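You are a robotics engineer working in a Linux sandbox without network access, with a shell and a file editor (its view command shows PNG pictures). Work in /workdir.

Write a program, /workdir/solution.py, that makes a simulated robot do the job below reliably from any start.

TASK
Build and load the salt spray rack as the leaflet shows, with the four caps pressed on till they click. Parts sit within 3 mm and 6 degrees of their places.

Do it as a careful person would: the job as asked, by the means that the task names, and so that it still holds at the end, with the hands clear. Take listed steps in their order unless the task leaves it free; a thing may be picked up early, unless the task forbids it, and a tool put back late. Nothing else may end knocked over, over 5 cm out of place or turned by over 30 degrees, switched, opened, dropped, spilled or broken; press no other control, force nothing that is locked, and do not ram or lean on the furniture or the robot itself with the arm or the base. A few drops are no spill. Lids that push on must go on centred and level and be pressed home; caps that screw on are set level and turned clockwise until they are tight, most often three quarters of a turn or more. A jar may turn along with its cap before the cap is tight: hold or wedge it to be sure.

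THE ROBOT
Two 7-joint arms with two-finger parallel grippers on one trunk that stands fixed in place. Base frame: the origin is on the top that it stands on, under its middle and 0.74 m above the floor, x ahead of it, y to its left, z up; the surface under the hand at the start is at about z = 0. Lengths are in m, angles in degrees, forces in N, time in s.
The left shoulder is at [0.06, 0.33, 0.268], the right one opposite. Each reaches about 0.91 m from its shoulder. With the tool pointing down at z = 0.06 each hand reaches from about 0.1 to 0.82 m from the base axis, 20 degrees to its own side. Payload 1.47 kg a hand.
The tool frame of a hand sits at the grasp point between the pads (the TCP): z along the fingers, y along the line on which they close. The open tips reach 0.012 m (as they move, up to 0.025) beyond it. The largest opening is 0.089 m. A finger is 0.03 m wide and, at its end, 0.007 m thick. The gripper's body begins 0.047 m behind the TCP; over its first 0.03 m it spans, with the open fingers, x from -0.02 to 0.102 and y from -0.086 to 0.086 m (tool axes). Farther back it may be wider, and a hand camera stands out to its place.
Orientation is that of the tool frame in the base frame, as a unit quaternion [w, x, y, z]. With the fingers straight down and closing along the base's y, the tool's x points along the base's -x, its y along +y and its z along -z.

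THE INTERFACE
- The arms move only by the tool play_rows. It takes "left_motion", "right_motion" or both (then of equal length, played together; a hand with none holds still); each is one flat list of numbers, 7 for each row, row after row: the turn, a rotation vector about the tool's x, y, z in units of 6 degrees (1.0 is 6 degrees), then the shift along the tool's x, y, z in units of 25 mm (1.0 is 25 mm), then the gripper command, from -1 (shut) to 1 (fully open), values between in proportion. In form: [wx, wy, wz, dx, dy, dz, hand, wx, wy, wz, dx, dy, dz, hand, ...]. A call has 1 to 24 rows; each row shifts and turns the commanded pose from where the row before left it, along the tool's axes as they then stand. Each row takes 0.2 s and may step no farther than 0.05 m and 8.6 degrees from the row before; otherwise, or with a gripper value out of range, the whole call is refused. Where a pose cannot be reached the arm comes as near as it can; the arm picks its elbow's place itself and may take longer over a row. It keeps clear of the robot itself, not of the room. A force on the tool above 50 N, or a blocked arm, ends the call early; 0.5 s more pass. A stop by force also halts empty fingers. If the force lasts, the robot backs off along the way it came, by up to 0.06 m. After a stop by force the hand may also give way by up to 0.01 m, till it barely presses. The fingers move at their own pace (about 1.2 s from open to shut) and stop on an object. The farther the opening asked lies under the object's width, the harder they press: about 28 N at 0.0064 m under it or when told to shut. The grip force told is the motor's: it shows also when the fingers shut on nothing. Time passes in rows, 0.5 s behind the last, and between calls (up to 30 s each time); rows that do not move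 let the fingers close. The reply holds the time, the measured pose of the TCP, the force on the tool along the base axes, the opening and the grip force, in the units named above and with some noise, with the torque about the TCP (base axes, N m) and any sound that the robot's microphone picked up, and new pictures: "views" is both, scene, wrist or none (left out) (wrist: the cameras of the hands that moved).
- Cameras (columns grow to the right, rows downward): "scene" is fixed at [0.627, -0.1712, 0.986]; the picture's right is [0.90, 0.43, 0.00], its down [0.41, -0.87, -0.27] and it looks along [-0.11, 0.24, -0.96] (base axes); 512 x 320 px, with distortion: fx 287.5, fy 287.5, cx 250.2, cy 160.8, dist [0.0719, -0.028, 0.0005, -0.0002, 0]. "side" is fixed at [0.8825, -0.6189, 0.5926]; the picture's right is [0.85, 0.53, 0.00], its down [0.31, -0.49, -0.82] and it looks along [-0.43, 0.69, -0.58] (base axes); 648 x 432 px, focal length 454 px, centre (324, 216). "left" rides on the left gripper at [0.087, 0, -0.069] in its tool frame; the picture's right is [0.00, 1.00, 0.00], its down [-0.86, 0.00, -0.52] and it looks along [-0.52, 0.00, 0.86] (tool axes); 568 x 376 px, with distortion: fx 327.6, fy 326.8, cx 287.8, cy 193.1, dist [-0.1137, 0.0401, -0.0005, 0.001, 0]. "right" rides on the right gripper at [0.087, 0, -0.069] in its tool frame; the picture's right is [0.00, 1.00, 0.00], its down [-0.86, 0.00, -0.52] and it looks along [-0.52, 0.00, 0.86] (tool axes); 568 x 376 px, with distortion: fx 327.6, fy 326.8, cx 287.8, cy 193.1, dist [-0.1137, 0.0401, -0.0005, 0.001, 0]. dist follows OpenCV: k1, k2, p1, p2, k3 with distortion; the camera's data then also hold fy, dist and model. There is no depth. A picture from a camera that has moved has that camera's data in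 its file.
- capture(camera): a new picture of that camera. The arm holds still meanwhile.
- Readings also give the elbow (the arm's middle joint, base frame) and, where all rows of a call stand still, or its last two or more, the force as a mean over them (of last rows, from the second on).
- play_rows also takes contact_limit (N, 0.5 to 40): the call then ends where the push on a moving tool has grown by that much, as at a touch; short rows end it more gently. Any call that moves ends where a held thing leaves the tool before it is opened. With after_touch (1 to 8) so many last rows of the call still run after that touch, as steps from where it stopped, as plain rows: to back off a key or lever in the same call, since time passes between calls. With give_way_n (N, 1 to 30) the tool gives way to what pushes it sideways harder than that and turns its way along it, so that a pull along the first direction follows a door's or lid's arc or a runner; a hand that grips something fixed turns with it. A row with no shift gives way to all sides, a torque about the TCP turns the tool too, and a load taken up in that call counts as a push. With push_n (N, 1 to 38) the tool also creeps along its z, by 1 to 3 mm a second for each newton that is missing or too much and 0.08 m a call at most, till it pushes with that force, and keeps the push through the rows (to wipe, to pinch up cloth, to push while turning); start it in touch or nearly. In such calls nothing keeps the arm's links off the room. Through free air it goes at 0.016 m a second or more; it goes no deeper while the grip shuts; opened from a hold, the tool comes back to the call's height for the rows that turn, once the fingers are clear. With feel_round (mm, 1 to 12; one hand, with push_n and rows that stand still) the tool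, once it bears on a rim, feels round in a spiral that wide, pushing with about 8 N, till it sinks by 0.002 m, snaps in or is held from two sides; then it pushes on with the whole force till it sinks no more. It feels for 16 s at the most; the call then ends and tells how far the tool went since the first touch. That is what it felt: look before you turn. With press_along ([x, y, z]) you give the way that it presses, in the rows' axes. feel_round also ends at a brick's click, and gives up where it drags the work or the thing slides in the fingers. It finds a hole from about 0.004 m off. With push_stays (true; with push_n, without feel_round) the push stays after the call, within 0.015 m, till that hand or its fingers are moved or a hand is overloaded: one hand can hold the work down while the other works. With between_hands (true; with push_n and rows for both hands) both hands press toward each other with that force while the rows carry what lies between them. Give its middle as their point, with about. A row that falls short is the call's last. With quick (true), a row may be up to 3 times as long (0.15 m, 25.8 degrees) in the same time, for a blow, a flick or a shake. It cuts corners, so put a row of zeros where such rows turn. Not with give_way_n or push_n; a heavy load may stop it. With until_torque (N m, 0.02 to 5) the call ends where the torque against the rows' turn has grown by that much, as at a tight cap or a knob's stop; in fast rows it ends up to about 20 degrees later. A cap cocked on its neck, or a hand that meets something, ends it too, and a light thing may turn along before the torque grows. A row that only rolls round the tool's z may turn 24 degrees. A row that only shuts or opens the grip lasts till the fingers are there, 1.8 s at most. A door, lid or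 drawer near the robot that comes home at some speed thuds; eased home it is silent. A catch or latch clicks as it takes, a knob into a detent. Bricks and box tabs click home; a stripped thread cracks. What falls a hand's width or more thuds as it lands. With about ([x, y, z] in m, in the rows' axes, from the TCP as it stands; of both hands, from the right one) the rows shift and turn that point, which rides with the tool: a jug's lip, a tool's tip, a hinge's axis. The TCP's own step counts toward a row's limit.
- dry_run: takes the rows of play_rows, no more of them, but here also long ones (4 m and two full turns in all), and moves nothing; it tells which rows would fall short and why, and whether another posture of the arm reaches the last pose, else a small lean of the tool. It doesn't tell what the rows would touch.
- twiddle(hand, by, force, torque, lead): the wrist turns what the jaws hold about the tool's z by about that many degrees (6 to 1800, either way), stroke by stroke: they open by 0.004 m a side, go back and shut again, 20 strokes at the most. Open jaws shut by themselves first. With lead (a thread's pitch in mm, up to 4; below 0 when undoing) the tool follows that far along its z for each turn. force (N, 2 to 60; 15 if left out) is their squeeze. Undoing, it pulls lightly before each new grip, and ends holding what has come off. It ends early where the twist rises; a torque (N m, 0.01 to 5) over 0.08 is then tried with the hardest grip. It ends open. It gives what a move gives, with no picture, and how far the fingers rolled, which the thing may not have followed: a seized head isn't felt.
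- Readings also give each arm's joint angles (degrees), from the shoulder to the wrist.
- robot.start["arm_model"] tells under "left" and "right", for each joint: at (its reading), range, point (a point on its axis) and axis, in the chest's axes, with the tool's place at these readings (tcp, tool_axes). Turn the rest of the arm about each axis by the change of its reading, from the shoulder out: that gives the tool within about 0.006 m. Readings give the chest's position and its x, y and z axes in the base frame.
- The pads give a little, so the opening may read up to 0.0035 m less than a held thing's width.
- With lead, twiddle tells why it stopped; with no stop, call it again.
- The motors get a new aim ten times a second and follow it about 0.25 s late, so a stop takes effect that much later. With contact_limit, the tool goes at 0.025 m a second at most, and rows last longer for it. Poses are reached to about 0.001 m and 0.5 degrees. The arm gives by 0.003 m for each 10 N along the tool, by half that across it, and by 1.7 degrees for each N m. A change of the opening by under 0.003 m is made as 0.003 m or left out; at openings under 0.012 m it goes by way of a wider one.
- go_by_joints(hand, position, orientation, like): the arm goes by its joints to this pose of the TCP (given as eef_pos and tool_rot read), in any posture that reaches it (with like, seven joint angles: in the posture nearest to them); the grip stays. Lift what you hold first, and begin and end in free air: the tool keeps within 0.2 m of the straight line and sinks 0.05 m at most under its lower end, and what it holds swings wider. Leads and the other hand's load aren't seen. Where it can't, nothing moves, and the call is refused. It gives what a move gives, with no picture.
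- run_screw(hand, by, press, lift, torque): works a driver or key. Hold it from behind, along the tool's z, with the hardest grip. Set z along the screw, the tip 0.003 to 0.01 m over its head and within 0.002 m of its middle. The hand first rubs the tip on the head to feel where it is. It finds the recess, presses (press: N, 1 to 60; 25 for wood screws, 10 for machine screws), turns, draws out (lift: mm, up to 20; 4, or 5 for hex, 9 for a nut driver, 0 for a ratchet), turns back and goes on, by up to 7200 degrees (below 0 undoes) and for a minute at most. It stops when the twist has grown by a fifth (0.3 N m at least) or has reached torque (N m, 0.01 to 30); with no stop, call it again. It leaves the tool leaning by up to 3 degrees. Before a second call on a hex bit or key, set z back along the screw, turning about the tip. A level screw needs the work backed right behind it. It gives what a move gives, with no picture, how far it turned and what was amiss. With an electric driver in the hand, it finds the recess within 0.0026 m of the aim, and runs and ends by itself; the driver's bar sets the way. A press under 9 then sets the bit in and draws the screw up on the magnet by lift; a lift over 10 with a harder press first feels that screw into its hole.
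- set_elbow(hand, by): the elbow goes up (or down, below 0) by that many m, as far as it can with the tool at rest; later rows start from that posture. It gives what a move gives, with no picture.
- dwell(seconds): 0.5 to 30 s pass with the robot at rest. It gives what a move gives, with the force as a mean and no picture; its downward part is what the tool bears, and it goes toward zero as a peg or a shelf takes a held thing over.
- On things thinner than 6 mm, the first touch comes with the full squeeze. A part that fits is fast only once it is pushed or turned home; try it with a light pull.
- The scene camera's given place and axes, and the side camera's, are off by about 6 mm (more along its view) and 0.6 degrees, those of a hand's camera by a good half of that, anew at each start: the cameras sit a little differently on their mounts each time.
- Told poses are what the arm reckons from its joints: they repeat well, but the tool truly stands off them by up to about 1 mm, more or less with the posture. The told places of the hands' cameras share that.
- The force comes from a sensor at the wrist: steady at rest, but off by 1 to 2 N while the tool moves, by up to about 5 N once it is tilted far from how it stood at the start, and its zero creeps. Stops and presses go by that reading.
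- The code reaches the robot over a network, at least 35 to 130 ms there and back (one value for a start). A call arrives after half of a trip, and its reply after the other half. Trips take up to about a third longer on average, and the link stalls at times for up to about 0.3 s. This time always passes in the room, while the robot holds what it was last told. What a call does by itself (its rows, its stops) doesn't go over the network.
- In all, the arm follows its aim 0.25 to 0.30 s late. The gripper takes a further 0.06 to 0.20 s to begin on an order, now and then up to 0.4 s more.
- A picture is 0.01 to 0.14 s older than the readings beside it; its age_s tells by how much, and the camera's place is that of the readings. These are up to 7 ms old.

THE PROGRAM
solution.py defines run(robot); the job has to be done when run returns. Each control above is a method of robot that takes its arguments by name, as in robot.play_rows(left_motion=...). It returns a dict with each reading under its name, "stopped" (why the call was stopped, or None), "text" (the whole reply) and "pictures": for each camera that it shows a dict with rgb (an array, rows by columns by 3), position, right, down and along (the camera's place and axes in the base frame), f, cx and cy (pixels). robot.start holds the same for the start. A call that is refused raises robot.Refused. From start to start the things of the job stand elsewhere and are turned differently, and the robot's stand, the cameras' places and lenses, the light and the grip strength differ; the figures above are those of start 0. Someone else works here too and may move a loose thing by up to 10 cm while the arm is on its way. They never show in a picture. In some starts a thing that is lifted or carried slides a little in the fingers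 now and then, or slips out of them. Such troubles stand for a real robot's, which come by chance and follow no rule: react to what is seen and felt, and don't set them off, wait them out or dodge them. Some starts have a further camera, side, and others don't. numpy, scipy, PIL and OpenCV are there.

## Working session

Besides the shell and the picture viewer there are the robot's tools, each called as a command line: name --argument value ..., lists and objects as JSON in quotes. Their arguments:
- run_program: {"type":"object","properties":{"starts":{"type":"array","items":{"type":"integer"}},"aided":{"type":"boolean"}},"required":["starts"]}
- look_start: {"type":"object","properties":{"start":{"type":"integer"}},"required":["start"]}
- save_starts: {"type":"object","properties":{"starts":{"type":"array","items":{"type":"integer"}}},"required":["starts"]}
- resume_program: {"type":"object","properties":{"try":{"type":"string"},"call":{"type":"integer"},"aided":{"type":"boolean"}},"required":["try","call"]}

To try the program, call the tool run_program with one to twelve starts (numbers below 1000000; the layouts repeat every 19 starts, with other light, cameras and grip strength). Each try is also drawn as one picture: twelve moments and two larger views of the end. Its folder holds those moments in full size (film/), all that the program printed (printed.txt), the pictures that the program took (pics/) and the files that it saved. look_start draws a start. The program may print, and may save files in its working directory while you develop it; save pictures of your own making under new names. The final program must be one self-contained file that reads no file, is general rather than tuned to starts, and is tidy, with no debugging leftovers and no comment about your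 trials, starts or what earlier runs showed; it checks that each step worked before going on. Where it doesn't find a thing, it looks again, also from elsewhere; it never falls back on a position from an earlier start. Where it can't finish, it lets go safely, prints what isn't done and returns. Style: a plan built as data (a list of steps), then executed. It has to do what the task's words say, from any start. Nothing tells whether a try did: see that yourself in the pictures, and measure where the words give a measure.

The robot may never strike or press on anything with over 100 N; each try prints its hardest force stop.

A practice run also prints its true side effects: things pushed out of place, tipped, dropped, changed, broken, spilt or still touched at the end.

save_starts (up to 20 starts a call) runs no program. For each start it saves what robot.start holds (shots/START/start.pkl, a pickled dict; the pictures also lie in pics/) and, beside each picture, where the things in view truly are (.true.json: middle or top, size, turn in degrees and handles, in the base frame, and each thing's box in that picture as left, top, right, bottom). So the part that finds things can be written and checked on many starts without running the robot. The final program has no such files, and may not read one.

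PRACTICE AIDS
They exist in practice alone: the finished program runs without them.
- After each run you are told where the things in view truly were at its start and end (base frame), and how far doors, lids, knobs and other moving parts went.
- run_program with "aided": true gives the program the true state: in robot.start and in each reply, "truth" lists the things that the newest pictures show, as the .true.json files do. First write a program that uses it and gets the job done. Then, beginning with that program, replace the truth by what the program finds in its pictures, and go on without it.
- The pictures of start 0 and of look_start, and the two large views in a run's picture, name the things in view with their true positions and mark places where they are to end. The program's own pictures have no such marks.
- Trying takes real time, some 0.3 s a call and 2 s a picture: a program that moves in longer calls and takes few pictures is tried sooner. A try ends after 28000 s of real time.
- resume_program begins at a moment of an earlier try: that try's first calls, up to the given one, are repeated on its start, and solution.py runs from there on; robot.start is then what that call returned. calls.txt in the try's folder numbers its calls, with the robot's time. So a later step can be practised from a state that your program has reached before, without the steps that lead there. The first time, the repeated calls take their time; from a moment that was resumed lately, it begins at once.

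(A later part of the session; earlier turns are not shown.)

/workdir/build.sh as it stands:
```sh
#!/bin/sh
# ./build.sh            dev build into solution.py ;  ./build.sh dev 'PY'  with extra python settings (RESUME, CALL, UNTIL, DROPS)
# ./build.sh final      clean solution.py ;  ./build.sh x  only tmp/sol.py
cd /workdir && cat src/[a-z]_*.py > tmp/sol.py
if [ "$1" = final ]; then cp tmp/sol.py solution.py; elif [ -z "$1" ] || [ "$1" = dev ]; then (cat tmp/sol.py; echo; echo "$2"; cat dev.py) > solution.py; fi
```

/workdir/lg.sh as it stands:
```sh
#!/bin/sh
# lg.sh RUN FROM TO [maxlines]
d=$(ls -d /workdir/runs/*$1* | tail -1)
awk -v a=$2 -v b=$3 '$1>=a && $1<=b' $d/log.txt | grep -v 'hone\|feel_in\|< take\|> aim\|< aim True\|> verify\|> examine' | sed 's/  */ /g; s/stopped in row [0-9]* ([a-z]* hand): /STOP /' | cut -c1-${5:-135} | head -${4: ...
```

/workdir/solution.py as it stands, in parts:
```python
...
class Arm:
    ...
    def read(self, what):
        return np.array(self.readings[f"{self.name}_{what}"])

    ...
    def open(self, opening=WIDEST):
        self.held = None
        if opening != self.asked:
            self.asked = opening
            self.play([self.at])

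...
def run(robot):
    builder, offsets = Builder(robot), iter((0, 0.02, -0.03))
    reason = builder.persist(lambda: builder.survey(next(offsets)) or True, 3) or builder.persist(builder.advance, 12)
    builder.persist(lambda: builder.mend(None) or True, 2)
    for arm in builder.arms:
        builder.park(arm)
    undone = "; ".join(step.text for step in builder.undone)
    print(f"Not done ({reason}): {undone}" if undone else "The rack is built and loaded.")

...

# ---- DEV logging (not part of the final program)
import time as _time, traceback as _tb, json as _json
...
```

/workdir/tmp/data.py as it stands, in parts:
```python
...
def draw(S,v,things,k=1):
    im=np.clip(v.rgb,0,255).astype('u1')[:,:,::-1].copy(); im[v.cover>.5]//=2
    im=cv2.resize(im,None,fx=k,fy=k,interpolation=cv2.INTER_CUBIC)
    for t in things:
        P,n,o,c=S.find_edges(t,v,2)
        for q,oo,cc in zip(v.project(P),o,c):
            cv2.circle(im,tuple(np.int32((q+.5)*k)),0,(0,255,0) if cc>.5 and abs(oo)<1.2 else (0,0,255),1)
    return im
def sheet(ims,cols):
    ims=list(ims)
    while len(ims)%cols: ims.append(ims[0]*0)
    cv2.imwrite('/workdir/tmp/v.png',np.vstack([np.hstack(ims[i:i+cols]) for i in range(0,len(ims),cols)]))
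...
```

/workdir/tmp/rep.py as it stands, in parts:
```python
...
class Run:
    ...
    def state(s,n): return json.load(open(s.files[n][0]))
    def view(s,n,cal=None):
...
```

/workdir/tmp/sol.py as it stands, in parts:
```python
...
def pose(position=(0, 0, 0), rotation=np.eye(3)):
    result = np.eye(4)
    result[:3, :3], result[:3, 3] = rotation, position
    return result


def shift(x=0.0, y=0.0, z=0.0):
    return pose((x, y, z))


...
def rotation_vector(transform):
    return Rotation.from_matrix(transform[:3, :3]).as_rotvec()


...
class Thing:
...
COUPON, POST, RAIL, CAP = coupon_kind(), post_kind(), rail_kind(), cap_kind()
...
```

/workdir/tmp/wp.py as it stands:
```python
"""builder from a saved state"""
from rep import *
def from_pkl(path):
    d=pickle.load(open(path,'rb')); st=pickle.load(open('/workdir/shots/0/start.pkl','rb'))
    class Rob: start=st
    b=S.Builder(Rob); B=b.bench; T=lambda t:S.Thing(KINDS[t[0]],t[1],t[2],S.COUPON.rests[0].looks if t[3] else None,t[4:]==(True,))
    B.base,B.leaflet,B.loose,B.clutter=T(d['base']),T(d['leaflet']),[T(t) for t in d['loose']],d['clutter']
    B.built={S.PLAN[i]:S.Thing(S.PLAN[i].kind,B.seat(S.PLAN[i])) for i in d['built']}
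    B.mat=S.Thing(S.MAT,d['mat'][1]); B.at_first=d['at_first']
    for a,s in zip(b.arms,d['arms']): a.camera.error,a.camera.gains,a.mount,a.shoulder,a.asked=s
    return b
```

View /workdir/tmp/v.png

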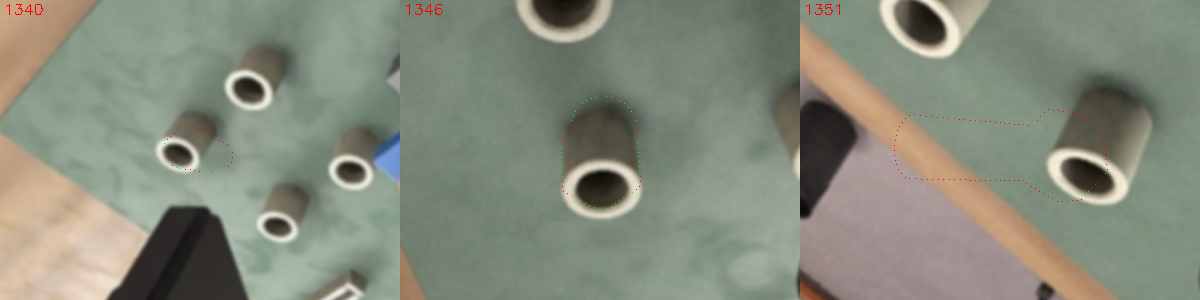

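```bash
cd /workdir && python - <<'E'
a=open('solution.py').read(); i=a.index('print(f"Not done'); j=a.index('# ---- DEV logging'); print(a[i:j][-900:]); print(a[-700:])
E
ls runs | grep -E '^01[78]'; ls runs/018_start116/*.pkl runs/025_start183/*.pkl | xargs -n1 basename | tr '\n' ' '; grep -n '> attempt' runs/025_start183/log.txt | tail -8;  grep -n '> attempt' runs/025_start187/log.txt | tail -8
```

```text
print(f"Not done ({reason}): {undone}" if undone else "The rack is built and loaded.")

RESUME='/workdir/runs/026_start198/b_0643.pkl'; CALL=643
_aim0 = Builder.aim; _errs = {}
def _aim1(self, arm, step):
    r = _aim0(self, arm, step); a = _errs.setdefault(step, len(_errs)) * 1.9 + 0.4
    self.bench.carry_rack(shift(0.0017 * np.cos(a), 0.0017 * np.sin(a)))
    if len(_errs) == 4: arm.heard['pop'] = 1
    return r
Builder.aim = _aim1



      self.readings.update(self.robot.play_rows(**m, views='none')); self.at = self.measured
        _log('INJECTED DROP', self.held.kind.name, _f((poses[d[1]] @ self.held.pose)[:3, 3]))
        raise Dropped('injected ' + self.held.kind.name)
    Arm.play = _play2
def _truth(kind):
    word = {'black bolt': 'black', 'yellow bolt': 'yellow', 'post': 'rack post'}.get(kind.name, kind.name)
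    return [t for t in _S.get('truth', {}).values() if word in t['name']]
def _said(s, r, kind, *a):
    return ' | '.join(f"{np.array(t['centre']) * 1e3} t{t.get('tilt', 0)}" for t in _truth(kind)
                      if not any(norm(x.position - t['centre']) < 0.005 for x in s.things if x.kind is kind))


017_start100
017_start102
017_start103
017_start105
017_start107
017_start108
017_start109
017_start111
017_start112
017_start96
017_start97
017_start99
018_start116
018_start118
018_start119
018_start124
018_start128
018_start130
b_0061.pkl b_0103.pkl b_0134.pkl b_0166.pkl b_0194.pkl b_0226.pkl b_0259.pkl b_0291.pkl b_0328.pkl b_0343.pkl b_0384.pkl b_0400.pkl b_0414.pkl b_0441.pkl b_0482.pkl b_0499.pkl b_0542.pkl b_0559.pkl b_0592.pkl b_0627.pkl b_0690.pkl b_0724.pkl b_0061.pkl b_0104.pkl b_0147.pkl b_0179.pkl b_0210.pkl b_0244.pkl b_0344.pkl b_0372.pkl b_0426.pkl b_0455.pkl b_0502.pkl b_0545.pkl b_0563.pkl b_0604.pkl b_0644.pkl b_0686.pkl b_0809.pkl b_0843.pkl b_0875.pkl b_0910.pkl b_0938.pkl b_0992.pkl 374: 604  > attempt far right cap pressed on
403: 644  > attempt far left cap pressed on
432: 686  > attempt black bolt into the near rail
486: 809  > attempt black bolt into the near rail
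511: 843  > attempt yellow bolt into the near rail
536: 875  > attempt yellow bolt into the far rail
561: 910  > attempt black bolt into the far rail
573: 938  > attempt black bolt into the far rail
304: 483  > attempt near left cap pressed on
333: 523  > attempt near left cap pressed on
344: 540  > attempt far right cap pressed on
372: 579  > attempt far left cap pressed on
401: 621  > attempt black bolt into the near rail
426: 654  > attempt yellow bolt into the near rail
451: 685  > attempt yellow bolt into the far rail
476: 720  > attempt black bolt into the far rail
```

```bash
cd /workdir && ./build.sh dev "RESUME='/workdir/runs/025_start187/b_0621.pkl'; CALL=621
_aim0 = Builder.aim; _errs = {}
def _aim1(self, arm, step):
    r = _aim0(self, arm, step); k = _errs.setdefault(step, len(_errs)); a = k * 1.9 + 0.4; e = (0.0025, 0.0025, 0.003, 0.0035)[k]
    self.bench.carry_rack(shift(e * np.cos(a), e * np.sin(a)))
    if len(_errs) == 1: arm.heard['pop'] = 1
    return r
Builder.aim = _aim1" && tail -3 runs/025_start187/printed.txt; sed -n '620,623p' runs/025_start187/calls.txt | cut -c1-150
```

```text
The rack is built and loaded.
calls 790 pics 122 t 1144.9 real 1515 ['130:injected post', '168:injected post', '276:there is no room to take the post']
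620 905.1 s play_rows
621 905.2 s capture
622 905.6 s dry_run
623 909.9 s play_rows
```

resume_program --try "025_start187" --call 621

```text
start 187: the program ran to its end; ended at 1394 s after 392 calls; force stops 0; side effects: none; picture: runs/028_start187/film.png
truly, at the start (base frame, m): steel coupon middle [0.445, 0.2, 0.045], turned 90.0 degrees; rack post middle [0.455, -0.28, 0.058], turned 90.0 degrees; rack post middle [0.455, -0.345, 0.058], turned 90.0 degrees; rack post middle [0.525, -0.28, 0.058], turned 90.0 degrees; rack post middle [0.525, -0.345, 0.058], turned 90.0 degrees; hanging rail middle [0.603, -0.1, 0.023], turned 90.0 degrees; yellow zinc specimen bolt middle [0.472, 0.078, 0.04], turned 48.0 degrees; black oxide specimen bolt middle [0.485, 0.205, 0.04], turned 162.0 degrees; hanging rail middle [0.665, -0.1, 0.023], turned 90.0 degrees; yellow zinc specimen bolt middle [0.719, 0.049, 0.03], turned -157.0 degrees; black oxide specimen bolt middle [0.463, 0.277, 0.01], turned 10.0 degrees; post cap middle [0.438, -0.432, 0.019], turned 48.0 degrees; post cap middle [0.649, -0.372, 0.019], turned -100.0 degrees; post cap middle [0.587, -0.295, 0.019], turned 152.0 degrees; post cap middle [0.707, -0.011, 0.009], turned -170.0 degrees; salt spray rack leaflet middle [0.28, -0.084, 0.133], turned 90.0 degrees
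truly, at the end (base frame, m): steel coupon middle [0.491, -0.1, 0.069], turned 90.0 degrees; rack post middle [0.446, -0.194, 0.068], turned 101.0 degrees; rack post middle [0.536, -0.005, 0.068], turned 72.0 degrees; rack post middle [0.536, -0.195, 0.068], turned 99.0 degrees; rack post middle [0.445, -0.004, 0.068], turned -129.0 degrees; hanging rail middle [0.446, -0.099, 0.099], turned 90.0 degrees; yellow zinc specimen bolt middle [0.446, -0.053, 0.084], turned 90.0 degrees; black oxide specimen bolt middle [0.447, -0.144, 0.084], turned 90.0 degrees; hanging rail middle [0.536, -0.1, 0.099], turned 90.0 degrees; yellow zinc specimen bolt middle [0.535, -0.145, 0.084], turned 150.0 degrees; black oxide specimen bolt middle [0.537, -0.056, 0.084], turned -30.0 degrees; post cap middle [0.446, -0.194, 0.113], turned 46.0 degrees; post cap middle [0.536, -0.195, 0.113], turned -174.0 degrees; post cap middle [0.445, -0.004, 0.113], turned -47.0 degrees; post cap middle [0.536, -0.005, 0.113], turned 172.0 degrees; blue t-shirt middle [0.338, -0.572, 0.044], its own corners (two of the hem, then the upper outer ends) [[0.33, -0.478, 0.003], [0.356, -0.582, 0.002], [0.209, -0.491, 0.012], [0.397, -0.503, 0.001]], the middle of its top edge [0.306, -0.682, 0.005], 12% lying open
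The rack is built and loaded.
calls 1013 pics 35 t 1393.6 real 674 []
```

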